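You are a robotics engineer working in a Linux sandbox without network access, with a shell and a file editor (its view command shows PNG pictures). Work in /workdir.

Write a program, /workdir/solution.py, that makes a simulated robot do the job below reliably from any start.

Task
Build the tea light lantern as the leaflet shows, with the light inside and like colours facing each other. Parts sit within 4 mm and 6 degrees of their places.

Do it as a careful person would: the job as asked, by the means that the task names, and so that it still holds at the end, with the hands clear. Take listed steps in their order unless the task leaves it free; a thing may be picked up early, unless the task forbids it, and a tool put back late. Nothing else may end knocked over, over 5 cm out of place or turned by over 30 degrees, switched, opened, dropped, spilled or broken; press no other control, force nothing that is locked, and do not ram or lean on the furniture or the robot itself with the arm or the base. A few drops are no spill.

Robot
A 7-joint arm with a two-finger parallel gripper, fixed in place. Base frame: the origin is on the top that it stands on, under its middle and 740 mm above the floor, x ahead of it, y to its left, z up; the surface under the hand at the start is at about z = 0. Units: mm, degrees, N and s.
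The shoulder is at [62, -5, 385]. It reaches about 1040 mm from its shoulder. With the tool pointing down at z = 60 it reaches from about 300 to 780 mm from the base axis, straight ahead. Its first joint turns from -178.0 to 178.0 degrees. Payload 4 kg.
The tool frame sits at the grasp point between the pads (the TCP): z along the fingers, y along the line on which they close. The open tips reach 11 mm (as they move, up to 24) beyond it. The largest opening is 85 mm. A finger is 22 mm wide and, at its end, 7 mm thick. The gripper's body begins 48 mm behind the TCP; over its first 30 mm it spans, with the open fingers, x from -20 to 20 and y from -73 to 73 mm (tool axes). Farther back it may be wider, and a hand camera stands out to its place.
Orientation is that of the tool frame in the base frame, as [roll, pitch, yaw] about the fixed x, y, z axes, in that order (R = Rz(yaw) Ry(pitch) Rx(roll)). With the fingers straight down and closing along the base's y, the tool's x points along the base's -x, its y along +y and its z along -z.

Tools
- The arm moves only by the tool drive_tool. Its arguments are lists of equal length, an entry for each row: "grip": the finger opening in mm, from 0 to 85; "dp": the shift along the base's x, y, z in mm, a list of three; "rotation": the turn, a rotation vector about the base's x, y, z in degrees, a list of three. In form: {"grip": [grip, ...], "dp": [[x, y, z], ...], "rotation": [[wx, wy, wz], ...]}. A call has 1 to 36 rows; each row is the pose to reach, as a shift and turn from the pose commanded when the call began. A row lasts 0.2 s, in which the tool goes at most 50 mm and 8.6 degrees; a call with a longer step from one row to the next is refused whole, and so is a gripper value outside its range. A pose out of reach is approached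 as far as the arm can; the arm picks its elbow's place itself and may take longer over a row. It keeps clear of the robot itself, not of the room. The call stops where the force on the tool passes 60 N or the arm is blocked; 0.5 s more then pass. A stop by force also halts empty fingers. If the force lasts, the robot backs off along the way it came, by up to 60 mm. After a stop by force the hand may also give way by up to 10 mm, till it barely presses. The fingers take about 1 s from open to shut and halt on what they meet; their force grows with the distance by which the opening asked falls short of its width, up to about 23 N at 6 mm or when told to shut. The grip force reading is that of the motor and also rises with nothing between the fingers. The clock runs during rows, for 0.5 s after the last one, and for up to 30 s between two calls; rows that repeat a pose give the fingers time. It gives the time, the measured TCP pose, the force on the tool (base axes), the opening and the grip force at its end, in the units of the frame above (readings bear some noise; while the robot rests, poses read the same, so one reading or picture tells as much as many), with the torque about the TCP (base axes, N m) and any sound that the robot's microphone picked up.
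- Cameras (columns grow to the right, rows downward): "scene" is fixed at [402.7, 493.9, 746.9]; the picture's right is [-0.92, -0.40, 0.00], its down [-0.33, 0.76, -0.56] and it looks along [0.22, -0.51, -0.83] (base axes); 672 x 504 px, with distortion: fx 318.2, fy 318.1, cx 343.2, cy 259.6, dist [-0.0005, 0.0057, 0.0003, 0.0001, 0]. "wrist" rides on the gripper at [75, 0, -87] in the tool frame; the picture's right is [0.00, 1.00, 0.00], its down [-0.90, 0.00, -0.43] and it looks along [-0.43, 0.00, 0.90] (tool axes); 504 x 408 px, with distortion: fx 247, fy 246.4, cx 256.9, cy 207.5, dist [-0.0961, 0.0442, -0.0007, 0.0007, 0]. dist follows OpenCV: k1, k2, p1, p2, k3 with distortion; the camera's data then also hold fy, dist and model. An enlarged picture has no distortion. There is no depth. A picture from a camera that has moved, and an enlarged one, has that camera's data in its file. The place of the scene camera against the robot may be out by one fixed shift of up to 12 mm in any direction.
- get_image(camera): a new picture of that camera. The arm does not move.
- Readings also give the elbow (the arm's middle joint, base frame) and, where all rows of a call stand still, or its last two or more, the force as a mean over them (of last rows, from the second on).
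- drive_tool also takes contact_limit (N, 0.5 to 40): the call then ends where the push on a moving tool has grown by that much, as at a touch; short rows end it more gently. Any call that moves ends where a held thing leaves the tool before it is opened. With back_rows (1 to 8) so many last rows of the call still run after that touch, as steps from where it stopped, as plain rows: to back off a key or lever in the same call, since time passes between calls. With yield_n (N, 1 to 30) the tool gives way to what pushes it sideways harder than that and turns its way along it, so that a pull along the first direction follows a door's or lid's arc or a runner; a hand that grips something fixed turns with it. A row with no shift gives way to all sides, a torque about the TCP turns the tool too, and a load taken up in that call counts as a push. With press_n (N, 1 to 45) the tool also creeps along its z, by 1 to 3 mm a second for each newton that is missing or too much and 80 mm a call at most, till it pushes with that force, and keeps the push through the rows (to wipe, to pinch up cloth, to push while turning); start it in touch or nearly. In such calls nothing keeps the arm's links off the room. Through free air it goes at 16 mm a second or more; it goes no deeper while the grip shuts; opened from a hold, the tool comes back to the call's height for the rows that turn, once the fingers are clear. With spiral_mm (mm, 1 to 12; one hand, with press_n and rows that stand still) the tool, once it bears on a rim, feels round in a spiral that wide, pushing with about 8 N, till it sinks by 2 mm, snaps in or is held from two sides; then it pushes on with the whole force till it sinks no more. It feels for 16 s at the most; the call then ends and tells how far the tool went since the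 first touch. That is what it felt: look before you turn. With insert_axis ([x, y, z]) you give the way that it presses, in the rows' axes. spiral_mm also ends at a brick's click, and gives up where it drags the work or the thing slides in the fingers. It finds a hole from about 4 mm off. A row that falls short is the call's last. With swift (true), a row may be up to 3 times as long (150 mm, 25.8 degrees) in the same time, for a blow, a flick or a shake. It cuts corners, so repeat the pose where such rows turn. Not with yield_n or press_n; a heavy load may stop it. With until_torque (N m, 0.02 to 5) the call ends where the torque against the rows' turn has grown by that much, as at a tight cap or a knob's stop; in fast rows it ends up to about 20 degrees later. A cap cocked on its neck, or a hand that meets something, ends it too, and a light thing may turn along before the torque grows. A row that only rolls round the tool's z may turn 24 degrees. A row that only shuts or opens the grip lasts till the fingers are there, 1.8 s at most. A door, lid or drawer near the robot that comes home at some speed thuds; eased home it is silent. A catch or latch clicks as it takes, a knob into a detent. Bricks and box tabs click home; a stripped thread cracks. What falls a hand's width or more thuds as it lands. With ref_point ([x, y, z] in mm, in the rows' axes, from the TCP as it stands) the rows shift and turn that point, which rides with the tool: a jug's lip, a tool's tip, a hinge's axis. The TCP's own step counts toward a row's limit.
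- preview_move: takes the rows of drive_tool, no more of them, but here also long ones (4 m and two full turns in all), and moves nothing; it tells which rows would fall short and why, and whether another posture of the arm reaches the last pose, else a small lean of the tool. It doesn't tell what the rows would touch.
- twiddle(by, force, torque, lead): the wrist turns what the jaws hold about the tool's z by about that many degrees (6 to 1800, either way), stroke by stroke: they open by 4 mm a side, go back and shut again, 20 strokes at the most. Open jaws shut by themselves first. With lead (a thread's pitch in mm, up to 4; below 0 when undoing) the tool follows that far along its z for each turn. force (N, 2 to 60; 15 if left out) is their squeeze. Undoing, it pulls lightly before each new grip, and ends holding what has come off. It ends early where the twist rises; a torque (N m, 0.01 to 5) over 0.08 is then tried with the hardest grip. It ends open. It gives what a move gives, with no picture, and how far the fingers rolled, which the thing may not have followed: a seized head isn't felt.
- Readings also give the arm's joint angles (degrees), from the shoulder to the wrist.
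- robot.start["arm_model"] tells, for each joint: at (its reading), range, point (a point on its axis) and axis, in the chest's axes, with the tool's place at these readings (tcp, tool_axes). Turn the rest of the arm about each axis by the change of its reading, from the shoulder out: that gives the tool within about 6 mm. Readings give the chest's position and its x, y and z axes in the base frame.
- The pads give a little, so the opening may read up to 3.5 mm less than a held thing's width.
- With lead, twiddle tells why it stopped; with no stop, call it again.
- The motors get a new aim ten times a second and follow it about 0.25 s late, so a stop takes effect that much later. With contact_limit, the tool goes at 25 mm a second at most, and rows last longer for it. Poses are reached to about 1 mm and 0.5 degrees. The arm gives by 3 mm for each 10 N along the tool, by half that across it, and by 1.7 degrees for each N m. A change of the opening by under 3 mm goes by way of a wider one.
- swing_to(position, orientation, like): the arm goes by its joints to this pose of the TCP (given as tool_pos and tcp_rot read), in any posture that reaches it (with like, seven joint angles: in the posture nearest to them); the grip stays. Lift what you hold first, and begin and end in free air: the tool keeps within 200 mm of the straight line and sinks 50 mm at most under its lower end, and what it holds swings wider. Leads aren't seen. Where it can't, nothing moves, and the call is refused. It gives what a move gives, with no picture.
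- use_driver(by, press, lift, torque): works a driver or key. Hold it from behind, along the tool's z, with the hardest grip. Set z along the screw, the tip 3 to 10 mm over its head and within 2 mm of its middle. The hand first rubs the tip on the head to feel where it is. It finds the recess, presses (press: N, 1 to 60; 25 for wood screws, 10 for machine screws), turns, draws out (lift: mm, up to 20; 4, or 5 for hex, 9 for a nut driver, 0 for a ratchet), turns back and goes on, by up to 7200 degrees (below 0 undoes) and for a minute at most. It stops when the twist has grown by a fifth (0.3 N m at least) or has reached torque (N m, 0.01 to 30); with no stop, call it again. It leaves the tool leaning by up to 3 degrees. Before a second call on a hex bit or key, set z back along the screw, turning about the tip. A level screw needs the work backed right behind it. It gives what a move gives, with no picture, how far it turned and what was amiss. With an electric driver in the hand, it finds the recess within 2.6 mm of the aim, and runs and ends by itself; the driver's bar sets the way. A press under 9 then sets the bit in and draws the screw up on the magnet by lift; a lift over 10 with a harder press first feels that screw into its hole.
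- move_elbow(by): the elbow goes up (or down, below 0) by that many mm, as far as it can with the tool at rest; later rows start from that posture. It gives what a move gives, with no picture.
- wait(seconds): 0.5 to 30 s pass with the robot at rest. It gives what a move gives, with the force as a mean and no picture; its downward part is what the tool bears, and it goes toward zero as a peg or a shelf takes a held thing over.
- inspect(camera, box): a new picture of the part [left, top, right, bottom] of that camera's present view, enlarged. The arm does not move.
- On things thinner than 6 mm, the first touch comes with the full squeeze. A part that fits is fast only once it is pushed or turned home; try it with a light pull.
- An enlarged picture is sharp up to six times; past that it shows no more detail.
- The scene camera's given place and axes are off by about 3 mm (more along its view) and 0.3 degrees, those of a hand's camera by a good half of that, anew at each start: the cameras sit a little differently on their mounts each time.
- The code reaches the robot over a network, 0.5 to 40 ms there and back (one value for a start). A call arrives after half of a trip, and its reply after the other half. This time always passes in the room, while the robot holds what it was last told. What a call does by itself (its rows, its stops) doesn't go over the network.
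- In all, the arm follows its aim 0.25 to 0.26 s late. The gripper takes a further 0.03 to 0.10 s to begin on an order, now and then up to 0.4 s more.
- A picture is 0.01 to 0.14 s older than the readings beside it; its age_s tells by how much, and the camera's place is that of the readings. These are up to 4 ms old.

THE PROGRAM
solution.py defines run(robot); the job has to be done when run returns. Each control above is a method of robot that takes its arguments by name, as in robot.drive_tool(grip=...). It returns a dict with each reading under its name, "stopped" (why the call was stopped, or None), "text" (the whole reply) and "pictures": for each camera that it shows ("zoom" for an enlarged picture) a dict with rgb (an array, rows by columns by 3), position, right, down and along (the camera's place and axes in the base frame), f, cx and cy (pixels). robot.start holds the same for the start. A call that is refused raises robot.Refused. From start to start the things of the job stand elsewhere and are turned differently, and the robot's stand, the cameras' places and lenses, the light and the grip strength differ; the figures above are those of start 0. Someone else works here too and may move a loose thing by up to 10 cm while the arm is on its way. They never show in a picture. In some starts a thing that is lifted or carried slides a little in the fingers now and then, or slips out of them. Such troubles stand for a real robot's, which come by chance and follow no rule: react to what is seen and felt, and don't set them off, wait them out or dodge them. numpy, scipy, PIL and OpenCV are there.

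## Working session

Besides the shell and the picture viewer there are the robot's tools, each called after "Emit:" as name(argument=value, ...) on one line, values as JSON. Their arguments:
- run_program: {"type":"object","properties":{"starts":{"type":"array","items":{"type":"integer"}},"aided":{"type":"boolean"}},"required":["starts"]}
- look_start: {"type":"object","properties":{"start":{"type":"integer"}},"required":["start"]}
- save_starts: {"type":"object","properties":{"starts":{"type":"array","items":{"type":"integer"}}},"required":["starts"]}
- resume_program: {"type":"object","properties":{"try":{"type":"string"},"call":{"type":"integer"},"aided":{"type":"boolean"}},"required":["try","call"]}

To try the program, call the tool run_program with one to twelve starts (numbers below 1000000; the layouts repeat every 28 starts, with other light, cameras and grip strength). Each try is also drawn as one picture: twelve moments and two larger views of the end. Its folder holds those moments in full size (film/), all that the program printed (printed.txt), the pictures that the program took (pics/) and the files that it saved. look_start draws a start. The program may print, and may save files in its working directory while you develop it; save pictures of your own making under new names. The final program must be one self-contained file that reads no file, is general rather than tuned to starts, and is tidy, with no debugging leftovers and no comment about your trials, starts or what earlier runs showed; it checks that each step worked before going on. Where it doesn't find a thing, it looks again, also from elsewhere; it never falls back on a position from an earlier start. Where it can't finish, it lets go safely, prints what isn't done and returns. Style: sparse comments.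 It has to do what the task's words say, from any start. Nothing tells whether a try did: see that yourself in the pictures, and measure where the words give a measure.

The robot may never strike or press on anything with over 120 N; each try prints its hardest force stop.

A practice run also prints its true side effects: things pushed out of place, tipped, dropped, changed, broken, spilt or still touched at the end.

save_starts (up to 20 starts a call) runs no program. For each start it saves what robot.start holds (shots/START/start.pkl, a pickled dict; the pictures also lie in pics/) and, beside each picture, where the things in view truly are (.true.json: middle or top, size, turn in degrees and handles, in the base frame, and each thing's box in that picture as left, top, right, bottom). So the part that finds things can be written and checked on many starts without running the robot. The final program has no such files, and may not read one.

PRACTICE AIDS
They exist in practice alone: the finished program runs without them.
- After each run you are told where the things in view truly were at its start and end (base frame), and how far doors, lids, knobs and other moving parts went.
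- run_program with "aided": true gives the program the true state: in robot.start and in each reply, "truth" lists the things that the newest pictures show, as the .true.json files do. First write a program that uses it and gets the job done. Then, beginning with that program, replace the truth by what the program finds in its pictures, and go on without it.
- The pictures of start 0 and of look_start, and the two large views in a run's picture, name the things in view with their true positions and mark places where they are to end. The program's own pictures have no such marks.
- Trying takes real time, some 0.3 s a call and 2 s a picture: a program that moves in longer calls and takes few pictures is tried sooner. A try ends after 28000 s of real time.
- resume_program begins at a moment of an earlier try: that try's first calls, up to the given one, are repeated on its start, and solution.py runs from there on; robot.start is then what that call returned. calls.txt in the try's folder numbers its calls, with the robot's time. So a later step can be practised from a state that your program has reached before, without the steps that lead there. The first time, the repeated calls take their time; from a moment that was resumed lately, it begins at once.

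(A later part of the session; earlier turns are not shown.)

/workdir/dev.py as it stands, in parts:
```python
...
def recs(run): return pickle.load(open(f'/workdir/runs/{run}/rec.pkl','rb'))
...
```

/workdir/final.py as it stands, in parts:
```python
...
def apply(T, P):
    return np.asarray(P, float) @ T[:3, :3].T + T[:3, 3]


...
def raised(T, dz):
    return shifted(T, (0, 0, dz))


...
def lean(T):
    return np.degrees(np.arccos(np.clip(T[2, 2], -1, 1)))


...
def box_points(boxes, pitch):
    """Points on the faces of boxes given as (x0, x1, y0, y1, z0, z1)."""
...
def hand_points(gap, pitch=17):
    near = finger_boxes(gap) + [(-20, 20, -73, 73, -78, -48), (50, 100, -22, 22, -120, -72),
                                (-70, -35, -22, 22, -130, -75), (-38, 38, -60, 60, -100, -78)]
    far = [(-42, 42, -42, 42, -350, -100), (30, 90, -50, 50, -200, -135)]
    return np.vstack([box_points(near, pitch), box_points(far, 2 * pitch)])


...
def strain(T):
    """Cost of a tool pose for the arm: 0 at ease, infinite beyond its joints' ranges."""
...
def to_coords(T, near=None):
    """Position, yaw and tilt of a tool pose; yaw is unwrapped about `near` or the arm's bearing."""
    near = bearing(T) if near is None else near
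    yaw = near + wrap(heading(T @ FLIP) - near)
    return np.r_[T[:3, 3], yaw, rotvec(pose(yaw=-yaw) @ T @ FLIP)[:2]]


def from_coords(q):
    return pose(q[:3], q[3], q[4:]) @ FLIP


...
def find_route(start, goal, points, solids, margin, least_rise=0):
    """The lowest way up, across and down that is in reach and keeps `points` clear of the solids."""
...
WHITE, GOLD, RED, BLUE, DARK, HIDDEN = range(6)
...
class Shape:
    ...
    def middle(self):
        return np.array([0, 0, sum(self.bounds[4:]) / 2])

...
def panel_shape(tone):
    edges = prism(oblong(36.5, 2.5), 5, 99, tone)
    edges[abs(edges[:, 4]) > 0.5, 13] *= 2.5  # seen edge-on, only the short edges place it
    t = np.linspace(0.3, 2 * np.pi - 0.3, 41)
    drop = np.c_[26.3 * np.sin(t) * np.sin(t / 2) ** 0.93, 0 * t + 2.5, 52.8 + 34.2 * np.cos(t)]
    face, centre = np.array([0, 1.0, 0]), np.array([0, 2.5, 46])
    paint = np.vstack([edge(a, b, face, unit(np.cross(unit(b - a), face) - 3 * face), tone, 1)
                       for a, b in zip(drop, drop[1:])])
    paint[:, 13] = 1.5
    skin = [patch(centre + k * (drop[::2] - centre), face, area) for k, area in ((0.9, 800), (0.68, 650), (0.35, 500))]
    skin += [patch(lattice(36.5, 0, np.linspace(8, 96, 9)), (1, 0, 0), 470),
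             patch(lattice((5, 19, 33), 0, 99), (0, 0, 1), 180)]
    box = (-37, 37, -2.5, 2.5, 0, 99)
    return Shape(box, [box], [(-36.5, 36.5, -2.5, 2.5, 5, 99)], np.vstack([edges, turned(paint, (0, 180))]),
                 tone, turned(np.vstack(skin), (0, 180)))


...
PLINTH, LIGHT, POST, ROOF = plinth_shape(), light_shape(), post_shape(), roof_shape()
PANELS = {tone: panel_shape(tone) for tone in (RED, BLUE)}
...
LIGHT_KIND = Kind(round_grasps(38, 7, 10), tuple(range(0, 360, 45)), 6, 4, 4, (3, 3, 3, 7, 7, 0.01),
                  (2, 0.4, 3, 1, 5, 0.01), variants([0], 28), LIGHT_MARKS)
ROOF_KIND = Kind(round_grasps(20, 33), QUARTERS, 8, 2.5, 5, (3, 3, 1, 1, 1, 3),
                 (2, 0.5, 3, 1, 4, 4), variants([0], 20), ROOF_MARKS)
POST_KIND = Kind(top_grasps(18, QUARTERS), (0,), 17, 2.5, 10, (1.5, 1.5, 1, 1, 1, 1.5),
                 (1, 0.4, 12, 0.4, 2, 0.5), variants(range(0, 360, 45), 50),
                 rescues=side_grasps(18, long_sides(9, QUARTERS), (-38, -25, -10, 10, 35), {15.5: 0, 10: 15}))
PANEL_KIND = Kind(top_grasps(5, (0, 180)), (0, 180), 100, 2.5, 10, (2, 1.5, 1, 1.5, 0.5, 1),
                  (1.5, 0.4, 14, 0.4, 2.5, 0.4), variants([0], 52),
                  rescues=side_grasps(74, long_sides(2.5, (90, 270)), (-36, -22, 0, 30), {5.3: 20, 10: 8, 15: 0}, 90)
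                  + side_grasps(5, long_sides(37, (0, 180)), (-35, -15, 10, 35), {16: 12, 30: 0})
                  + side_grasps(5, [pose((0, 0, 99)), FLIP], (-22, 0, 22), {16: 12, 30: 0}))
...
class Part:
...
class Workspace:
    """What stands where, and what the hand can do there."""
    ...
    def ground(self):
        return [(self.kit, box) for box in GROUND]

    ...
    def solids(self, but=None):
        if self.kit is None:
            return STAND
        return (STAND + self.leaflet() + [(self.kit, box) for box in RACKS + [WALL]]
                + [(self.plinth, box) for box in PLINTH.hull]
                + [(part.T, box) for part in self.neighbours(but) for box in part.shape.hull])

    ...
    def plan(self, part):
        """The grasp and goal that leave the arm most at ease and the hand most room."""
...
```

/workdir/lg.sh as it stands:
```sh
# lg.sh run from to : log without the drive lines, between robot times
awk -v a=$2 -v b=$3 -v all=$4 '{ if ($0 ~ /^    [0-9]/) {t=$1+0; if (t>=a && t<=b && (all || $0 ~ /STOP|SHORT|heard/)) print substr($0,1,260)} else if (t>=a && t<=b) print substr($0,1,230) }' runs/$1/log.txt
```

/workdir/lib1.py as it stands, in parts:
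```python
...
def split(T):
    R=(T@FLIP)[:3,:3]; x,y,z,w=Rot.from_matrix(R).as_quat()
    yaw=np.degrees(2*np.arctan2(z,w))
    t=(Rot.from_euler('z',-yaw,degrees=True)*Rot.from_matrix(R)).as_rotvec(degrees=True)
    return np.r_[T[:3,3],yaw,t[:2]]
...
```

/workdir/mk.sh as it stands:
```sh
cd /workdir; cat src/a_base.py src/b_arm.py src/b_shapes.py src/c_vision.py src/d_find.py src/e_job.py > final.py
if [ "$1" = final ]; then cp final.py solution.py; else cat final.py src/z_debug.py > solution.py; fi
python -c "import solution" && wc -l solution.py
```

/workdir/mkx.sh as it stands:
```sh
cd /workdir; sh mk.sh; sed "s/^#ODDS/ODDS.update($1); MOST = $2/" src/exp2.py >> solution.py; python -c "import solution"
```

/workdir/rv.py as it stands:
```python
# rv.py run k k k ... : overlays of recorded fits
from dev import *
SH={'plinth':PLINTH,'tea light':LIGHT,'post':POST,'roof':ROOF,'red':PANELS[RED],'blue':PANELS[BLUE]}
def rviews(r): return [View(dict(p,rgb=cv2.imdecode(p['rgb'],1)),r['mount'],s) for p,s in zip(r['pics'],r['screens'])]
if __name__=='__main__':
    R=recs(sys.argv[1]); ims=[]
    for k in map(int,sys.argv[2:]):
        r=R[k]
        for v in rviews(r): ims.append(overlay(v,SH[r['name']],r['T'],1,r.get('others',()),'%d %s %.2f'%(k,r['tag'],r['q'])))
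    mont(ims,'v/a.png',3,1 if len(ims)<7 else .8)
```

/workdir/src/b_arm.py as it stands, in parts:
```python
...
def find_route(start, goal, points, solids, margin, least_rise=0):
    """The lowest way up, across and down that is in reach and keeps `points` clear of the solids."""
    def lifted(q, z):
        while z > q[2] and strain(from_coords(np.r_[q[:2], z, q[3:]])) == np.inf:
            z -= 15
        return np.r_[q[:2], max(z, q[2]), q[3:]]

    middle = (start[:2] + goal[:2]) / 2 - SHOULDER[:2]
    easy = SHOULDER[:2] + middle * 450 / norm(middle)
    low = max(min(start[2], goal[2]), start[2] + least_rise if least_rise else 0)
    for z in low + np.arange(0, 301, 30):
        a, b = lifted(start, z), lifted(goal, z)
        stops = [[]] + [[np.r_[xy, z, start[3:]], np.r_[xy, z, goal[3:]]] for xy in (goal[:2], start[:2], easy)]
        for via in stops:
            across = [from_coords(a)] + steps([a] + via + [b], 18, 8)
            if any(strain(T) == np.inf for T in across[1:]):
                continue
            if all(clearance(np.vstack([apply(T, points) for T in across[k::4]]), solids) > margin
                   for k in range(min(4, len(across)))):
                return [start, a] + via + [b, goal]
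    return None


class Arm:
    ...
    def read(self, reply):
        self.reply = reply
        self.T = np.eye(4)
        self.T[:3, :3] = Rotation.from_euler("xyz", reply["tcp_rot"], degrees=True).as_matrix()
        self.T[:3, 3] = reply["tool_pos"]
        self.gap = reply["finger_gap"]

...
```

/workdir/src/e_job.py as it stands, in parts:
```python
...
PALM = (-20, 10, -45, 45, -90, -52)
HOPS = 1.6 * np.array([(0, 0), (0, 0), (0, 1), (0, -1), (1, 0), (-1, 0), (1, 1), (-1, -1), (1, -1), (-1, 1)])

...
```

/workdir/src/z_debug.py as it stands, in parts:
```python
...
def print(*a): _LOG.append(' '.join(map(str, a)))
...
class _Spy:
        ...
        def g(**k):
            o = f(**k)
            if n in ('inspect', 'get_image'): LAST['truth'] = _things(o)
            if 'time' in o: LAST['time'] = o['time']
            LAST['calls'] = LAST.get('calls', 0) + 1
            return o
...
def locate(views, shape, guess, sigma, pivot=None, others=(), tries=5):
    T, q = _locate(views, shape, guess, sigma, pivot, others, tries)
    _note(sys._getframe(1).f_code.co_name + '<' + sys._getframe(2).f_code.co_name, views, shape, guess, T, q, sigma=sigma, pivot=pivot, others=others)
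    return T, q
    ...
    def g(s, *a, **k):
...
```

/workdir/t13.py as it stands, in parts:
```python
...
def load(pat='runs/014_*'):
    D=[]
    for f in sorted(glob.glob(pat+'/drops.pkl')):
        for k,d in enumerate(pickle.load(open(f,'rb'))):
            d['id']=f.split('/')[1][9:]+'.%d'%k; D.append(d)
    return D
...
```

```bash
cd /workdir; sed -i 's/26.3 \* np.sin(t)/26.6 * np.sin(t)/; s/52.8 + 34.2 \* np.cos(t)/52.8 + 34.5 * np.cos(t)/' src/b_shapes.py; sh mk.sh; cat > t24.py <<'EOF'
import pickle,sys
from final import *
np.set_printoptions(precision=1,suppress=True,linewidth=220)
SH={'tea light':(LIGHT,LIGHT_KIND),'post':(POST,POST_KIND),'roof':(ROOF,ROOF_KIND),'red panel':(PANELS[RED],PANEL_KIND),'blue panel':(PANELS[BLUE],PANEL_KIND)}
def world(run,k):
    r=pickle.load(open(f'runs/{run}/rec.pkl','rb'))[k]; w=Workspace(); w.kit,w.plinth=r['kit'],r['plinth']
    for n,T,slot,seat,me in r['parts']:
        w.parts.append(Part(n,SH[n][1],SH[n][0],T,slot,seat))
        if me: p=w.parts[-1]
    return w,p
if __name__=='__main__':
    w,p=world('015_start5',76); pl=w.plan(p); g=pl.grasp
    pts=np.vstack([hand_points(g.opening),apply(inv(g.T),box_points([np.array(p.shape.bounds)-(0,0,0,0,12,0)],15))])
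    a=to_coords(raised(pl.goal,27)@g.T); b=to_coords(raised(p.T,45)@g.T); print(a,b)
    for m in (12,8,4,0,-5): print(m,find_route(a,b,pts,w.solids(p)+w.ground(),m))
    print([ (z,round(strain(raised(from_coords(a),z)),0),round(strain(raised(from_coords(b),z)),0)) for z in range(0,300,30)])
    print(find_route(b,to_coords(raised(pl.goal,50)@g.T),pts,w.solids(p)+w.ground(),12))
EOF
python t24.py
```

```text
1493 solution.py
[ 270.  -260.6  114.4   90.     0.    75. ] [ 112.1 -389.3   70.1   -1.9    1.5  -14.6]
12 [array([ 270. , -260.6,  114.4,   90. ,    0. ,   75. ]), array([ 270. , -260.6,  160.1,   90. ,    0. ,   75. ]), array([ 112.1, -389.3,  250.1,   -1.9,    1.5,  -14.6]), array([ 112.1, -389.3,   70.1,   -1.9,    1.5,  -14.6])]
8 [array([ 270. , -260.6,  114.4,   90. ,    0. ,   75. ]), array([ 270. , -260.6,  160.1,   90. ,    0. ,   75. ]), array([ 112.1, -389.3,  220.1,   -1.9,    1.5,  -14.6]), array([ 112.1, -389.3,   70.1,   -1.9,    1.5,  -14.6])]
4 [array([ 270. , -260.6,  114.4,   90. ,    0. ,   75. ]), array([ 270. , -260.6,  160.1,   90. ,    0. ,   75. ]), array([ 112.1, -389.3,  220.1,   -1.9,    1.5,  -14.6]), array([ 112.1, -389.3,   70.1,   -1.9,    1.5,  -14.6])]
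0 [array([ 270. , -260.6,  114.4,   90. ,    0. ,   75. ]), array([ 270. , -260.6,  160.1,   90. ,    0. ,   75. ]), array([ 112.1, -389.3,  190.1,   -1.9,    1.5,  -14.6]), array([ 112.1, -389.3,   70.1,   -1.9,    1.5,  -14.6])]
-5 [array([ 270. , -260.6,  114.4,   90. ,    0. ,   75. ]), array([ 270. , -260.6,  130.1,   90. ,    0. ,   75. ]), array([ 112.1, -389.3,  130.1,   -1.9,    1.5,  -14.6]), array([ 112.1, -389.3,   70.1,   -1.9,    1.5,  -14.6])]
[(0, np.float64(10.0), np.float64(7.0)), (30, np.float64(16.0), np.float64(5.0)), (60, inf, np.float64(4.0)), (90, inf, np.float64(2.0)), (120, inf, np.float64(1.0)), (150, inf, np.float64(1.0)), (180, inf, np.float64(1.0)), (210, inf, np.float64(1.0)), (240, inf, np.float64(1.0)), (270, inf, np.float64(1.0))]
[array([ 112.1, -389.3,   70.1,   -1.9,    1.5,  -14.6]), array([ 112.1, -389.3,  250.1,   -1.9,    1.5,  -14.6]), array([ 270. , -260.6,  160.1,   90. ,    0. ,   75. ]), array([ 270. , -260.6,  137.4,   90. ,    0. ,   75. ])]
```

```bash
cd /workdir; cat > qs.py <<'EOF'
import re,glob,sys,numpy as np,collections
D=collections.defaultdict(list)
for f in sorted(sum([glob.glob('runs/%s_*/log.txt'%r) for r in sys.argv[1:]],[])):
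    for l in open(f):
        m=re.match(r'  @(\d+) (\S+) (tea light|\w+) (\S+) q (\S+).*ERR \[(.*?)\]',l)
        if m and not m[4].startswith('skin'):
            e=np.array(m[6].split(),float); D[m[3],m[4]].append((float(m[5]),np.linalg.norm(e),f[5:-8],m[1]))
for k,v in sorted(D.items()):
    good=sorted(x for x in v if x[1]<3); bad=sorted((x for x in v if x[1]>=3),reverse=True)
    print(k,len(v),'good low:',['%.2f'%x[0] for x in good[:4]],'err95 %.1f'%np.percentile([x[1] for x in good] or [0],95),'bad high:',['%.2f/%.0f %s@%s'%x for x in bad[:3]])
EOF
python qs.py 013 015
```

```text
('blue', 'gauge<carry') 23 good low: ['0.91', '0.92', '0.93', '0.94'] err95 1.1 bad high: []
('blue', 'gauge<lower') 23 good low: ['0.91', '0.94', '0.96', '0.96'] err95 2.0 bad high: []
('blue', 'gauge<take') 24 good low: ['0.92', '0.94', '0.97', '0.98'] err95 1.4 bad high: []
('blue', 'see<<genexpr>') 25 good low: [] err95 0.0 bad high: ['0.64/100 013_start3@62', '0.64/100 013_start3@66', '0.62/101 013_start3@70']
('blue', 'see<approach') 46 good low: ['0.78', '0.84', '0.87', '0.88'] err95 1.3 bad high: ['0.53/102 013_start3@71', '0.49/101 013_start3@59', '0.49/100 013_start3@75']
('blue', 'see<descend') 9 good low: ['0.95', '0.97', '0.97', '0.97'] err95 1.4 bad high: []
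('blue', 'see<seated') 30 good low: ['0.78', '0.79', '0.82', '0.82'] err95 2.6 bad high: []
('plinth', 'confirm_kit<g') 12 good low: ['1.00', '1.00', '1.00', '1.00'] err95 2.6 bad high: ['1.00/4 015_start5@0', '1.00/4 013_start5@0', '1.00/4 013_start10@0']
('plinth', 'see_plinth<seated') 186 good low: ['0.00', '0.00', '0.00', '0.00'] err95 1.1 bad high: []
('post', 'gauge<carry') 54 good low: ['0.81', '0.85', '0.86', '0.87'] err95 1.4 bad high: []
('post', 'gauge<lower') 59 good low: ['0.81', '0.82', '0.85', '0.86'] err95 1.5 bad high: []
('post', 'gauge<take') 60 good low: ['0.72', '0.75', '0.76', '0.76'] err95 1.3 bad high: []
('post', 'see<approach') 93 good low: ['0.76', '0.76', '0.78', '0.78'] err95 1.1 bad high: []
('post', 'see<descend') 29 good low: ['0.72', '0.76', '0.80', '0.85'] err95 1.2 bad high: []
('post', 'see<seated') 81 good low: ['0.84', '0.85', '0.86', '0.87'] err95 1.1 bad high: []
('post', 'variant') 15 good low: ['0.83', '0.87', '0.88', '0.90'] err95 1.2 bad high: []
('red', 'gauge<carry') 25 good low: ['0.85', '0.96', '0.96', '0.96'] err95 1.4 bad high: ['0.82/3 015_start5@80']
('red', 'gauge<lower') 84 good low: ['0.00', '0.00', '0.00', '0.00'] err95 3.0 bad high: ['0.00/4 015_start5@99', '0.00/4 015_start5@100', '0.00/4 015_start5@104']
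('red', 'gauge<take') 26 good low: ['0.67', '0.84', '0.98', '0.98'] err95 1.7 bad high: []
('red', 'see<approach') 43 good low: ['0.83', '0.90', '0.91', '0.92'] err95 1.4 bad high: ['0.62/3 015_start5@77', '0.27/25 015_start5@142']
('red', 'see<descend') 10 good low: ['0.72', '0.85', '0.98', '0.98'] err95 1.8 bad high: []
('red', 'see<seated') 32 good low: ['0.61', '0.65', '0.77', '0.87'] err95 2.6 bad high: ['1.00/4 013_start1@82', '1.00/4 013_start10@52', '1.00/4 013_start10@45']
('red', 'variant') 3 good low: ['0.69', '0.80', '0.90'] err95 1.0 bad high: []
('roof', 'gauge<carry') 11 good low: ['0.98', '0.98', '0.98', '0.99'] err95 1.1 bad high: []
('roof', 'gauge<lower') 11 good low: ['0.99', '0.99', '0.99', '1.00'] err95 1.2 bad high: []
('roof', 'gauge<take') 11 good low: ['0.97', '0.98', '0.98', '0.98'] err95 1.3 bad high: []
('roof', 'see<<genexpr>') 13 good low: ['1.00', '1.00', '1.00', '1.00'] err95 1.3 bad high: []
('roof', 'see<approach') 20 good low: ['0.99', '0.99', '0.99', '0.99'] err95 1.0 bad high: ['0.32/63 015_start14@150']
('roof', 'see<descend') 5 good low: ['0.99', '0.99', '1.00', '1.00'] err95 0.8 bad high: ['0.33/61 015_start14@148']
('roof', 'see<seated') 11 good low: ['0.99', '0.99', '1.00', '1.00'] err95 1.1 bad high: []
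('tea light', 'gauge<carry') 14 good low: ['0.66', '0.68', '0.74', '0.75'] err95 1.3 bad high: []
('tea light', 'gauge<lower') 46 good low: ['0.53', '0.63', '0.65', '0.69'] err95 2.2 bad high: ['0.86/3 013_start1@11', '0.84/4 013_start1@31', '0.83/5 013_start1@36']
('tea light', 'gauge<take') 13 good low: ['0.70', '0.70', '0.78', '0.78'] err95 1.8 bad high: []
('tea light', 'see<<genexpr>') 12 good low: ['0.84', '0.88', '0.91', '0.92'] err95 1.8 bad high: []
('tea light', 'see<approach') 22 good low: ['0.81', '0.81', '0.88', '0.96'] err95 1.3 bad high: []
('tea light', 'see<descend') 4 good low: ['0.85', '0.96', '0.99', '1.00'] err95 1.1 bad high: []
('tea light', 'see<seated') 23 good low: ['0.68', '0.77', '0.84', '0.87'] err95 1.7 bad high: []
```

```bash
cd /workdir; cat > t25.py <<'EOF'
# re-run recorded locate() calls with the present code
from rv import *
R=recs(sys.argv[1])
for k in map(int,sys.argv[2:]):
    r=R[k]; sh=SH[r['name']]
    T,q=locate(rviews(r),sh,r['guess'],r['sigma'],r['pivot'],r['others'])
    print(k,r['tag'],'%.2f>%.2f'%(r['q'],q),apply(r['T'],sh.middle())-r['truth']['centre'],apply(T,sh.middle())-r['truth']['centre'],'%.1f %.1f'%(lean(r['T']),lean(T)),r['truth']['tilt'])
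EOF
python t25.py 015_start5 77 78 79 80 147 148 149 150 151
```

```text
77 red see<approach 0.62>0.66 [0.62 0.08 3.39] [0.34 0.13 1.48] 88.4 89.2 90
78 red see<descend 0.72>0.72 [0.4  0.05 1.58] [0.11 0.11 0.39] 90.0 90.1 90
79 red gauge<take 0.67>0.68 [0.54 0.1  2.13] [0.35 0.15 0.86] 90.9 90.3 90
80 red gauge<carry 0.82>0.74 [ 0.26  3.19 -1.04] [ 0.24  2.81 -1.39] 2.5 1.8 1
147 red see<approach 0.90>0.89 [-0.06  0.05  1.61] [-0.    0.35  1.35] 31.7 31.2 32
148 red see<descend 0.85>0.85 [ 0.37 -0.72  1.85] [0.37 0.28 0.77] 30.8 31.1 32
149 red gauge<take 0.84>0.85 [ 0.29 -0.94  1.41] [ 0.31 -0.12  0.48] 29.9 29.4 32
150 red gauge<carry 0.85>0.85 [ 1.8  -0.21  0.53] [ 0.72 -0.19  0.22] 0.9 1.2 2
151 red gauge<lower 0.88>0.88 [1.37 0.35 1.01] [0.22 0.37 0.68] 1.5 1.7 2
```

```bash
cd /workdir; python - <<'EOF'
s=open('src/b_arm.py').read()
s=s.replace('''        stops = [[]] + [[np.r_[xy, z, start[3:]], np.r_[xy, z, goal[3:]]] for xy in (goal[:2], start[:2], easy)]
        for via in stops:
''','''        turns = [[np.r_[xy, z, start[3:]], np.r_[xy, z, goal[3:]]] for xy in (goal[:2], start[:2], easy)]
        upright = [np.r_[q[:2], z, q[3], 0, 0] for q in (start, goal)]
        for via in [[], *turns, upright]:
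''')
open('src/b_arm.py','w').write(s)
s=open('src/e_job.py').read()
s=s.replace('''HOPS = 1.6 * np.array([(0, 0), (0, 0), (0, 1), (0, -1), (1, 0), (-1, 0), (1, 1), (-1, -1), (1, -1), (-1, 1)])''',
'''HOPS = 1.6 * np.array([(0, 0), (0, 0), (0, 1), (0, -1), (1, 0), (-1, 0), (0, 2), (0, -2), (1, 1), (-1, -1), (1, -1),
                       (-1, 1), (0, 3), (0, -3)])''')
open('src/e_job.py','w').write(s)
EOF
sh mkx.sh "red=0.8,blue=0.8" 3
```

```text
1495 solution.py
```

Emit:
run_program(starts=[0,3,8,9,12,17], aided=true)

```text
start 0: the program ran to its end; ended at 1252 s after 745 calls; force stops 0; side effects: none; picture: runs/016_start0/film.png
truly, at the start (base frame, mm): battery tea light middle [124.0, 325.0, 19.0], turned -51.0 degrees; grooved lantern post middle [375.0, 235.0, 70.0], turned -180.0 degrees; grooved lantern post middle [322.0, 235.0, 70.0], turned -180.0 degrees; grooved lantern post middle [269.0, 235.0, 70.0], turned -180.0 degrees; grooved lantern post middle [216.0, 235.0, 70.0], turned -180.0 degrees; red window panel middle [625.0, 230.0, 58.0], turned 90.0 degrees; blue window panel middle [675.0, 230.0, 58.0], turned 90.0 degrees; red window panel middle [725.0, 230.0, 58.0], turned 90.0 degrees; blue window panel middle [775.0, 230.0, 58.0], turned 90.0 degrees; stepped lantern roof middle [755.0, 369.0, 33.0], turned -56.0 degrees
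truly, at the end (base frame, mm): battery tea light middle [500.0, 265.0, 51.0], turned -141.0 degrees; grooved lantern post middle [542.0, 307.0, 74.0], turned 180.0 degrees; grooved lantern post middle [458.0, 307.0, 74.0], turned -90.0 degrees; grooved lantern post middle [542.0, 222.0, 74.0], turned 90.0 degrees; grooved lantern post middle [458.0, 223.0, 74.0], turned 0.0 degrees; red window panel middle [500.0, 307.0, 82.0], turned 0.0 degrees; blue window panel middle [563.0, 106.0, 3.0], turned 93.0 degrees; red window panel middle [499.0, 222.0, 82.0], turned 0.0 degrees; blue window panel middle [775.0, 230.0, 58.0], turned 90.0 degrees; stepped lantern roof middle [755.0, 369.0, 33.0], turned -56.0 degrees; marble lantern plinth middle [500.0, 265.0, 23.0], turned 0.0 degrees; black project board middle [500.0, 290.0, 15.0], turned 0.0 degrees
!!! dropped red panel at [-126.   35.  223.] 310.8 !!! dropped blue panel at [-43.   1. 240.] 503.1 Stopped: the blue panel would not go in. Not in place: blue panel, blue panel, roof. FALSE: go carry/red panel put_back/ go carry/blue panel put_back/ seated/ seated/ go carry/blue panel put_back/ seated/ seated/ seated/ seated/ seated/ go carry/blue panel put_back/

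start 3: the program ran to its end; ended at 548 s after 374 calls; force stops 0; side effects: none; picture: runs/016_start3/film.png
truly, at the start (base frame, mm): battery tea light middle [737.0, 265.0, 27.0], turned -170.0 degrees; grooved lantern post middle [625.0, 215.0, 70.0], turned 0.0 degrees; grooved lantern post middle [678.0, 215.0, 70.0], turned 0.0 degrees; grooved lantern post middle [731.0, 215.0, 70.0], turned 0.0 degrees; grooved lantern post middle [784.0, 215.0, 70.0], turned 0.0 degrees; red window panel middle [375.0, 220.0, 58.0], turned -90.0 degrees; blue window panel middle [325.0, 220.0, 58.0], turned -90.0 degrees; red window panel middle [275.0, 220.0, 58.0], turned -90.0 degrees; blue window panel middle [225.0, 220.0, 58.0], turned -90.0 degrees; stepped lantern roof middle [321.0, 98.0, 33.0], turned -171.0 degrees
truly, at the end (base frame, mm): battery tea light middle [501.0, 186.0, 51.0], turned -35.0 degrees; grooved lantern post middle [458.0, 227.0, 74.0], turned -90.0 degrees; grooved lantern post middle [543.0, 227.0, 74.0], turned -180.0 degrees; grooved lantern post middle [459.0, 143.0, 74.0], turned 0.0 degrees; grooved lantern post middle [543.0, 143.0, 74.0], turned 90.0 degrees; red window panel middle [501.0, 143.0, 82.0], turned 180.0 degrees; blue window panel middle [274.0, 220.0, 58.0], turned 90.0 degrees; red window panel middle [501.0, 228.0, 82.0], turned -180.0 degrees; blue window panel middle [225.0, 220.0, 58.0], turned -90.0 degrees; stepped lantern roof middle [321.0, 98.0, 33.0], turned -170.0 degrees; marble lantern plinth middle [501.0, 185.0, 23.0], turned -180.0 degrees; black project board middle [500.0, 160.0, 15.0], turned -180.0 degrees; lantern leaflet middle [525.0, -112.0, 133.0],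 turned 179.0 degrees
!!! dropped red panel at [-125.   36.  173.] 291.1 !!! dropped blue panel at [  6.   6. 254.] 357.3 Stopped: the blue panel was not found. Not in place: blue panel, blue panel, roof. FALSE: take/red panel go carry/blue panel put_back/

start 8: the program ran to its end; ended at 1263 s after 767 calls; force stops 0; side effects: none; picture: runs/016_start8/film.png
truly, at the start (base frame, mm): battery tea light middle [31.0, -418.0, 27.0], turned -25.0 degrees; grooved lantern post middle [215.0, -575.0, 70.0], turned -90.0 degrees; grooved lantern post middle [215.0, -628.0, 70.0], turned -90.0 degrees; grooved lantern post middle [215.0, -681.0, 70.0], turned -90.0 degrees; grooved lantern post middle [215.0, -734.0, 70.0], turned -90.0 degrees; red window panel middle [220.0, -325.0, 58.0], turned -180.0 degrees; blue window panel middle [220.0, -275.0, 58.0], turned -180.0 degrees; red window panel middle [220.0, -225.0, 58.0], turned -180.0 degrees; blue window panel middle [220.0, -175.0, 58.0], turned -180.0 degrees; stepped lantern roof middle [87.0, -230.0, 33.0], turned -33.0 degrees; marble lantern plinth middle [185.0, -450.0, 23.0], turned 90.0 degrees; black project board middle [160.0, -450.0, 15.0], turned 90.0 degrees
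truly, at the end (base frame, mm): grooved lantern post middle [228.0, -408.0, 74.0], turned -180.0 degrees; grooved lantern post middle [227.0, -492.0, 74.0], turned 90.0 degrees; grooved lantern post middle [143.0, -408.0, 74.0], turned -90.0 degrees; grooved lantern post middle [143.0, -492.0, 74.0], turned 0.0 degrees; red window panel middle [143.0, -449.0, 82.0], turned 90.0 degrees; blue window panel middle [184.0, -492.0, 82.0], turned 180.0 degrees; red window panel middle [228.0, -451.0, 82.0], turned 89.0 degrees; blue window panel middle [95.0, -690.0, 11.0], turned 3.0 degrees; stepped lantern roof middle [87.0, -230.0, 33.0], turned -33.0 degrees; lantern leaflet middle [-111.0, -434.0, 133.0], turned 91.0 degrees; marble lantern plinth middle [185.0, -450.0, 23.0], turned 90.0 degrees; black project board middle [160.0, -450.0, 15.0], turned 90.0 degrees
!!! dropped red panel at [ -1.  42. 239.] 266.4 !!! dropped blue panel at [-104.   23.  253.] 408.6 !!! dropped blue panel at [-109.    9.  225.] 598.3 Stopped: the blue panel would not go in. Not in place: blue panel, roof. FALSE: go carry/red panel put_back/ go carry/blue panel put_back/ seated/ go carry/blue panel put_back/ descend/ take/blue panel put_back/ descend/ descend/ descend/ descend/ go carry/blue panel put_back/ seated/ go carry/blue panel go carry/blue panel seated/ go carry/blue panel go carry/blue panel seated/

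start 9: the program ran to its end; ended at 1309 s after 743 calls; force stops 0; side effects: none; picture: runs/016_start9/film.png
truly, at the start (base frame, mm): battery tea light middle [573.0, 360.0, 25.0], turned -68.0 degrees; grooved lantern post middle [675.0, 265.0, 70.0], turned 0.0 degrees; grooved lantern post middle [728.0, 265.0, 70.0], turned 0.0 degrees; grooved lantern post middle [781.0, 265.0, 70.0], turned 0.0 degrees; grooved lantern post middle [834.0, 265.0, 70.0], turned 0.0 degrees; red window panel middle [425.0, 270.0, 58.0], turned -90.0 degrees; blue window panel middle [375.0, 270.0, 58.0], turned -90.0 degrees; red window panel middle [325.0, 270.0, 58.0], turned -90.0 degrees; blue window panel middle [275.0, 270.0, 58.0], turned -90.0 degrees; stepped lantern roof middle [319.0, 150.0, 33.0], turned 9.0 degrees; lantern leaflet middle [629.0, -61.0, 133.0], turned 179.0 degrees; marble lantern plinth middle [550.0, 235.0, 23.0], turned -180.0 degrees; black project board middle [550.0, 210.0, 15.0], turned -180.0 degrees
truly, at the end (base frame, mm): battery tea light middle [551.0, 236.0, 51.0], turned -115.0 degrees; grooved lantern post middle [509.0, 278.0, 74.0], turned -90.0 degrees; grooved lantern post middle [593.0, 278.0, 74.0], turned -180.0 degrees; grooved lantern post middle [508.0, 194.0, 74.0], turned 0.0 degrees; grooved lantern post middle [593.0, 194.0, 74.0], turned 90.0 degrees; red window panel middle [551.0, 278.0, 82.0], turned 1.0 degrees; blue window panel middle [375.0, 270.0, 58.0], turned -90.0 degrees; red window panel middle [550.0, 194.0, 82.0], turned -179.0 degrees; blue window panel middle [274.0, 270.0, 58.0], turned 90.0 degrees; stepped lantern roof middle [317.0, 150.0, 33.0], turned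 8.0 degrees; lantern leaflet middle [629.0, -61.0, 133.0], turned 179.0 degrees; marble lantern plinth middle [551.0, 236.0, 23.0], turned 180.0 degrees; black project board middle [550.0, 210.0, 15.0], turned 180.0 degrees
!!! dropped red panel at [-112.   -3.  230.] 252.8 !!! dropped red panel at [-21.  41. 251.] 512.2 !!! dropped blue panel at [-142.   15.  219.] 1012.8 Stopped: the blue panel was not found. Not in place: blue panel, blue panel, roof. FALSE: go carry/red panel put_back/ seated/ go carry/red panel put_back/ seated/ go carry/blue panel put_back/ seated/

start 12: the program ran to its end; ended at 1340 s after 770 calls; force stops 0; side effects: none; picture: runs/016_start12/film.png
truly, at the start (base frame, mm): battery tea light middle [769.0, 187.0, 27.0], turned 29.0 degrees; grooved lantern post middle [675.0, 115.0, 70.0], turned 0.0 degrees; grooved lantern post middle [728.0, 115.0, 70.0], turned 0.0 degrees; grooved lantern post middle [781.0, 115.0, 70.0], turned 0.0 degrees; grooved lantern post middle [834.0, 115.0, 70.0], turned 0.0 degrees; red window panel middle [425.0, 120.0, 58.0], turned -90.0 degrees; blue window panel middle [375.0, 120.0, 58.0], turned -90.0 degrees; red window panel middle [325.0, 120.0, 58.0], turned -90.0 degrees; blue window panel middle [275.0, 120.0, 58.0], turned -90.0 degrees; stepped lantern roof middle [355.0, 4.0, 33.0], turned 171.0 degrees; lantern leaflet middle [559.0, -206.0, 133.0], turned -179.0 degrees; marble lantern plinth middle [550.0, 85.0, 23.0], turned -180.0 degrees; black project board middle [550.0, 60.0, 15.0], turned -180.0 degrees
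truly, at the end (base frame, mm): grooved lantern post middle [508.0, 127.0, 74.0], turned -90.0 degrees; grooved lantern post middle [592.0, 127.0, 74.0], turned 180.0 degrees; grooved lantern post middle [508.0, 43.0, 74.0], turned 0.0 degrees; grooved lantern post middle [592.0, 42.0, 74.0], turned 90.0 degrees; red window panel middle [550.0, 43.0, 82.0], turned -1.0 degrees; blue window panel middle [657.0, 277.0, 3.0], turned 127.0 degrees; red window panel middle [550.0, 127.0, 82.0], turned 0.0 degrees; blue window panel middle [275.0, 120.0, 58.0], turned -90.0 degrees; stepped lantern roof middle [294.0, -3.0, 33.0], turned 167.0 degrees; marble lantern plinth middle [550.0, 85.0, 23.0], turned 180.0 degrees; black project board middle [550.0, 60.0, 15.0], turned -180.0 degrees
!!! dropped red panel at [-132.   38.  253.] 252.3 !!! dropped red panel at [-30. -23. 236.] 384.1 !!! dropped blue panel at [ 42.  -0. 252.] 609.9 Stopped: the blue panel would not go in. Not in place: blue panel, blue panel, roof. FALSE: go carry/red panel put_back/ descend/ go carry/red panel put_back/ seated/ go carry/blue panel put_back/ seated/ seated/ seated/ seated/ seated/ seated/ seated/ seated/ seated/

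start 17: the program ran to its end; ended at 761 s after 527 calls; force stops 0; side effects: none; picture: runs/016_start17/film.png
truly, at the start (base frame, mm): battery tea light middle [567.0, -10.0, 27.0], turned 3.0 degrees; grooved lantern post middle [725.0, 115.0, 70.0], turned 0.0 degrees; grooved lantern post middle [778.0, 115.0, 70.0], turned 0.0 degrees; grooved lantern post middle [831.0, 115.0, 70.0], turned 0.0 degrees; grooved lantern post middle [884.0, 115.0, 70.0], turned 0.0 degrees; red window panel middle [475.0, 120.0, 58.0], turned -90.0 degrees; blue window panel middle [425.0, 120.0, 58.0], turned -90.0 degrees; red window panel middle [375.0, 120.0, 58.0], turned -90.0 degrees; blue window panel middle [325.0, 120.0, 58.0], turned -90.0 degrees; stepped lantern roof middle [340.0, -23.0, 33.0], turned 99.0 degrees; marble lantern plinth middle [600.0, 85.0, 23.0], turned -180.0 degrees; black project board middle [600.0, 60.0, 15.0], turned -180.0 degrees
truly, at the end (base frame, mm): grooved lantern post middle [642.0, 128.0, 74.0], turned 179.0 degrees; grooved lantern post middle [558.0, 128.0, 74.0], turned -90.0 degrees; grooved lantern post middle [558.0, 44.0, 74.0], turned 0.0 degrees; grooved lantern post middle [642.0, 43.0, 74.0], turned 90.0 degrees; red window panel middle [601.0, 128.0, 82.0], turned 180.0 degrees; blue window panel middle [558.0, 86.0, 82.0], turned -90.0 degrees; stepped lantern roof middle [602.0, 86.0, 149.0], turned 90.0 degrees; marble lantern plinth middle [600.0, 86.0, 23.0], turned 180.0 degrees; black project board middle [600.0, 60.0, 15.0], turned 180.0 degrees; lantern leaflet middle [600.0, -210.0, 133.0], turned 180.0 degrees
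!!! dropped red panel at [-125.   36.  222.] 351.2 !!! dropped blue panel at [-274.   35.  173.] 684.4 The lantern is built. FALSE: go carry/tea light put_back/ go carry/red panel put_back/ seated/ descend/ take/blue panel
```

```bash
cd /workdir; cat > lb.sh <<'EOF'
sh lg.sh $1 $2 $3 | grep -E 'PLAN|FALSE|!!!|variant|skin|search|q 0\.[0-5]|Stopped' | grep -v plinth | sed 's/moved \[[^]]*\]//; s/ \[[^]]*\] K / K /' | cut -c1-170
EOF
sh lb.sh 016_start0 500 1300; echo; sh lb.sh 016_start3 350 600
```

```text
!!! dropped blue panel at [-43.   1. 240.] 503.1
# FALSE go
# FALSE carry/blue panel
# FALSE put_back/
# search blue panel 505.8 call 359
  @99 515.9 blue skin200 q 0.23 K [-103.   49.   23.] yaw 23.7 tilt 89.0  ERR [-0.83  1.64 -5.17] 6.0 88
  @100 527.4 blue skin72 q 0.26 K [-104.   50.   27.] yaw -150.4 tilt 86.7  ERR [-0.3   0.37 -0.73] 6.0 88
  @101 527.4 blue variant q 0.91 K [-104.   50.   28.] yaw -149.9 tilt 88.0  ERR [-0.06  0.84 -0.11] 6.0 88
# PLAN 291 w74s [ -0. -15.  88.] lean 48>63 goal [160. 190.  60.] [0.2 0.7 0.6] entry 0
  @109 599.9 blue skin72 q 0.27 K [209. 213.   4.] yaw 159.9 tilt 87.9  ERR [0.98 1.44 1.56] -17.0 90
  @110 615.7 blue skin72 q 0.27 K [209. 213.   4.] yaw 161.3 tilt 88.9  ERR [0.28 1.41 1.39] -17.0 90
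  @111 615.7 blue variant q 0.81 K [210. 214.   3.] yaw 162.8 tilt 90.1  ERR [-0.11  0.57 -0.31] -17.0 90
# FALSE seated/
# PLAN 259 w74s [ -0. -15.  22.] lean 30>71 goal [-160.  190.   60.] [ 0.7 -0.3 -0.6] entry 0
  @119 680.1 blue skin72 q 0.23 K [-212.  162.    6.] yaw 73.8 tilt 91.0  ERR [-2.11  0.94 -0.52] -106.0 89
  @120 691.1 blue skin72 q 0.27 K [-215.  163.    5.] yaw -102.0 tilt 90.5  ERR [ 0.92  0.25 -1.93] -106.0 89
  @121 691.1 blue variant q 0.83 K [-214.  162.    7.] yaw -110.3 tilt 88.5  ERR [ 0.01  0.95 -0.05] -106.0 89
# FALSE seated/
# PLAN 266 w74s [ 0. 15. 48.] lean 29>71 goal [160. 190.  60.] [0.2 0.7 0.6] entry 0
# FALSE go
# FALSE carry/blue panel
# FALSE put_back/
# search blue panel 731.1 call 476
  @126 742.3 blue skin200 q 0.27 K [-73. 148.   4.] yaw -95.8 tilt 86.2  ERR [-1.05  0.89 -2.58] -93.0 90
  @127 757.3 blue skin72 q 0.27 K [-72. 147.   6.] yaw 79.2 tilt 89.1  ERR [-2.68  1.66 -1.03] -93.0 90
  @128 757.3 blue variant q 0.85 K [-74. 147.   6.] yaw 81.1 tilt 89.9  ERR [-0.66  0.94 -0.37] -93.0 90
# PLAN 315 w74s [ -0. -15.  22.] lean 31>71 goal [-160.  190.   60.] [ 0.7 -0.3 -0.6] entry 0
  @136 827.6 blue skin72 q 0.23 K [-164.  254.    4.] yaw 55.7 tilt 91.1  ERR [-0.98  1.48  1.62] 50.0 90
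  @137 840.3 blue skin72 q 0.27 K [-166.  255.    3.] yaw 48.4 tilt 89.3  ERR [0.23 0.02 0.28] 50.0 90
  @138 840.3 blue variant q 0.80 K [-165.  255.    2.] yaw 49.9 tilt 90.3  ERR [-0.17 -0.06 -0.37] 50.0 90
# FALSE seated/
# PLAN 263 w74s [ -0. -15.  48.] lean 30>71 goal [160. 190.  60.] [0.2 0.7 0.6] entry 0
  @146 915.4 blue skin72 q 0.28 K [152. 236.   4.] yaw -27.2 tilt 87.2  ERR [0.59 1.68 1.47] -30.0 90
  @147 928.5 blue skin72 q 0.27 K [153. 237.   3.] yaw -27.3 tilt 89.2  ERR [0.12 0.75 0.27] -30.0 90
  @148 928.5 blue variant q 0.80 K [152. 238.   3.] yaw -30.0 tilt 90.1  ERR [ 0.26  0.02 -0.34] -30.0 90
# FALSE seated/
# PLAN 259 w74s [ 0. 15. 22.] lean 30>71 goal [-160.  190.   60.] [ 0.7 -0.3 -0.6] entry 0
  @156 991.5 blue skin72 q 0.24 K [-212.  163.    5.] yaw -107.9 tilt 91.1  ERR [-1.79  0.69 -1.36] -107.0 89
  @157 1005.6 blue skin72 q 0.27 K [-214.  164.    3.] yaw -104.9 tilt 89.8  ERR [ 1.07 -0.45 -3.46] -107.0 89
  @158 1005.6 blue variant q 0.82 K [-214.  163.    6.] yaw -110.6 tilt 88.8  ERR [ 0.28  0.69 -0.46] -107.0 89
# FALSE seated/
# PLAN 266 w74s [ 0. 15. 48.] lean 29>71 goal [160. 190.  60.] [0.2 0.7 0.6] entry 0
  @166 1071.5 blue skin72 q 0.28 K [161. 229.   4.] yaw -31.4 tilt 87.0  ERR [-0.4   2.19  1.6 ] 146.0 90
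  @167 1087.4 blue skin72 q 0.27 K [161. 230.   3.] yaw 147.7 tilt 89.6  ERR [-0.14  1.43  0.06] 146.0 90
  @168 1087.4 blue variant q 0.80 K [161. 231.   2.] yaw 146.1 tilt 90.3  ERR [-0.57  0.84 -0.45] 146.0 90
# FALSE seated/
# PLAN 259 w74s [ -0. -15.  22.] lean 30>71 goal [-160.  190.   60.] [ 0.7 -0.3 -0.6] entry 0
  @176 1156.0 blue skin72 q 0.27 K [-211.  164.    3.] yaw 70.3 tilt 90.6  ERR [-1.96  0.4   0.31] 74.0 90
  @177 1167.8 blue skin72 q 0.27 K [-214.  165.    3.] yaw -104.0 tilt 90.2  ERR [ 0.32 -0.45 -0.15] 74.0 90
  @178 1167.8 blue variant q 0.81 K [-214.  164.    2.] yaw -106.1 tilt 90.1  ERR [ 0.18  0.26 -0.44] 74.0 90
# FALSE seated/
# PLAN 398 w74s [ 0. 15. 48.] lean 30>71 goal [160. 190.  60.] [0.2 0.7 0.6] entry 0
# FALSE go
# FALSE carry/blue panel
# FALSE put_back/
# search blue panel 1220.7 call 730
  @183 1232.5 blue skin200 q 0.26 K [-64. 158.   4.] yaw -84.1 tilt 88.0  ERR [1.1  1.   0.97] 93.0 90
  @184 1247.2 blue skin72 q 0.27 K [-62. 160.   3.] yaw -85.8 tilt 89.5  ERR [-0.85 -0.18  0.2 ] 93.0 90
  @185 1247.2 blue variant q 0.83 K [-63. 159.   2.] yaw -87.2 tilt 90.2  ERR [-0.04 -0.03 -0.56] 93.0 90
Stopped: the blue panel would not go in. Not in place: blue panel, blue panel, roof.

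!!! dropped blue panel at [  6.   6. 254.] 357.3
# FALSE go
# FALSE carry/blue panel
# FALSE put_back/
# search blue panel 359.9 call 271
  @69 369.0 blue skin200 q 0.17 K [ 10.  -3. 131.] yaw -114.5 tilt 89.9  ERR [ 0.62  1.76 -2.5 ] -122.0 89
  @70 380.3 blue skin72 q 0.27 K [  9.  -3. 132.] yaw -122.0 tilt 91.4  ERR [-0.85  1.41 -1.76] -122.0 89
  @71 380.3 blue variant q 0.84 K [ 10.  -5. 134.] yaw -121.2 tilt 89.0  ERR [0.1  0.07 0.18] -122.0 89
# PLAN 201 w74 [-0. -5. 88.] lean 44>45 goal [-225.   35.   58.] [0. 0. 1.] entry 22
  @80 447.9 blue skin72 q 0.04 K [-234.   35.   70.] yaw 77.9 tilt 90.2  ERR [-7.27 -0.81 12.76] 90.0 1
  @81 447.9 blue variant q 0.34 K [-230.   32.   66.] yaw 85.8 tilt 95.5  ERR [-3.78 -3.71  8.21] 90.0 1
# search blue panel 447.9 call 323
  @82 458.1 blue skin200 q 0.01 K [-230.   46.  100.] yaw -149.8 tilt 134.5  ERR [-3.16 10.1  42.59] 90.0 1
  @83 469.0 blue skin200 q 0.01 K [-224.   34.   53.] yaw 144.2 tilt 161.5  ERR [ 2.61 -1.5  -4.96] 90.0 1
  @84 479.8 blue skin200 q 0.00 K [402. 184. 205.] yaw -104.5 tilt 122.4  ERR [628.62 148.8  147.21] 90.0 1
  @85 492.4 blue skin200 q 0.02 K [-221.   24.   67.] yaw -98.9 tilt 86.0  ERR [  5.4  -11.15   8.95] 90.0 1
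  @86 504.9 blue skin72 q 0.02 K [-230.   50.  102.] yaw 33.5 tilt 144.3  ERR [-3.39 14.53 44.64] 90.0 1
  @87 504.9 blue variant q 0.19 K [-230.   48.  103.] yaw -83.2 tilt 32.6  ERR [-3.87 12.57 45.14] 90.0 1
  @88 519.3 blue skin200 q 0.02 K [-221.   36.   59.] yaw 70.7 tilt 130.4  ERR [4.96 0.29 0.83] 90.0 1
  @89 531.5 blue skin72 q 0.04 K [-230.   21.   69.] yaw -83.7 tilt 89.1  ERR [ -3.16 -14.02  11.18] 90.0 1
  @90 531.5 blue variant q 0.29 K [-230.   26.   72.] yaw 87.6 tilt 87.7  ERR [-3.53 -9.16 14.62] 90.0 1
  @91 544.4 blue skin200 q 0.00 K [-217.   25.  196.] yaw 154.6 tilt 93.6  ERR [  9.84 -10.41 138.37] 90.0 1
Stopped: the blue panel was not found. Not in place: blue panel, blue panel, roof.
```

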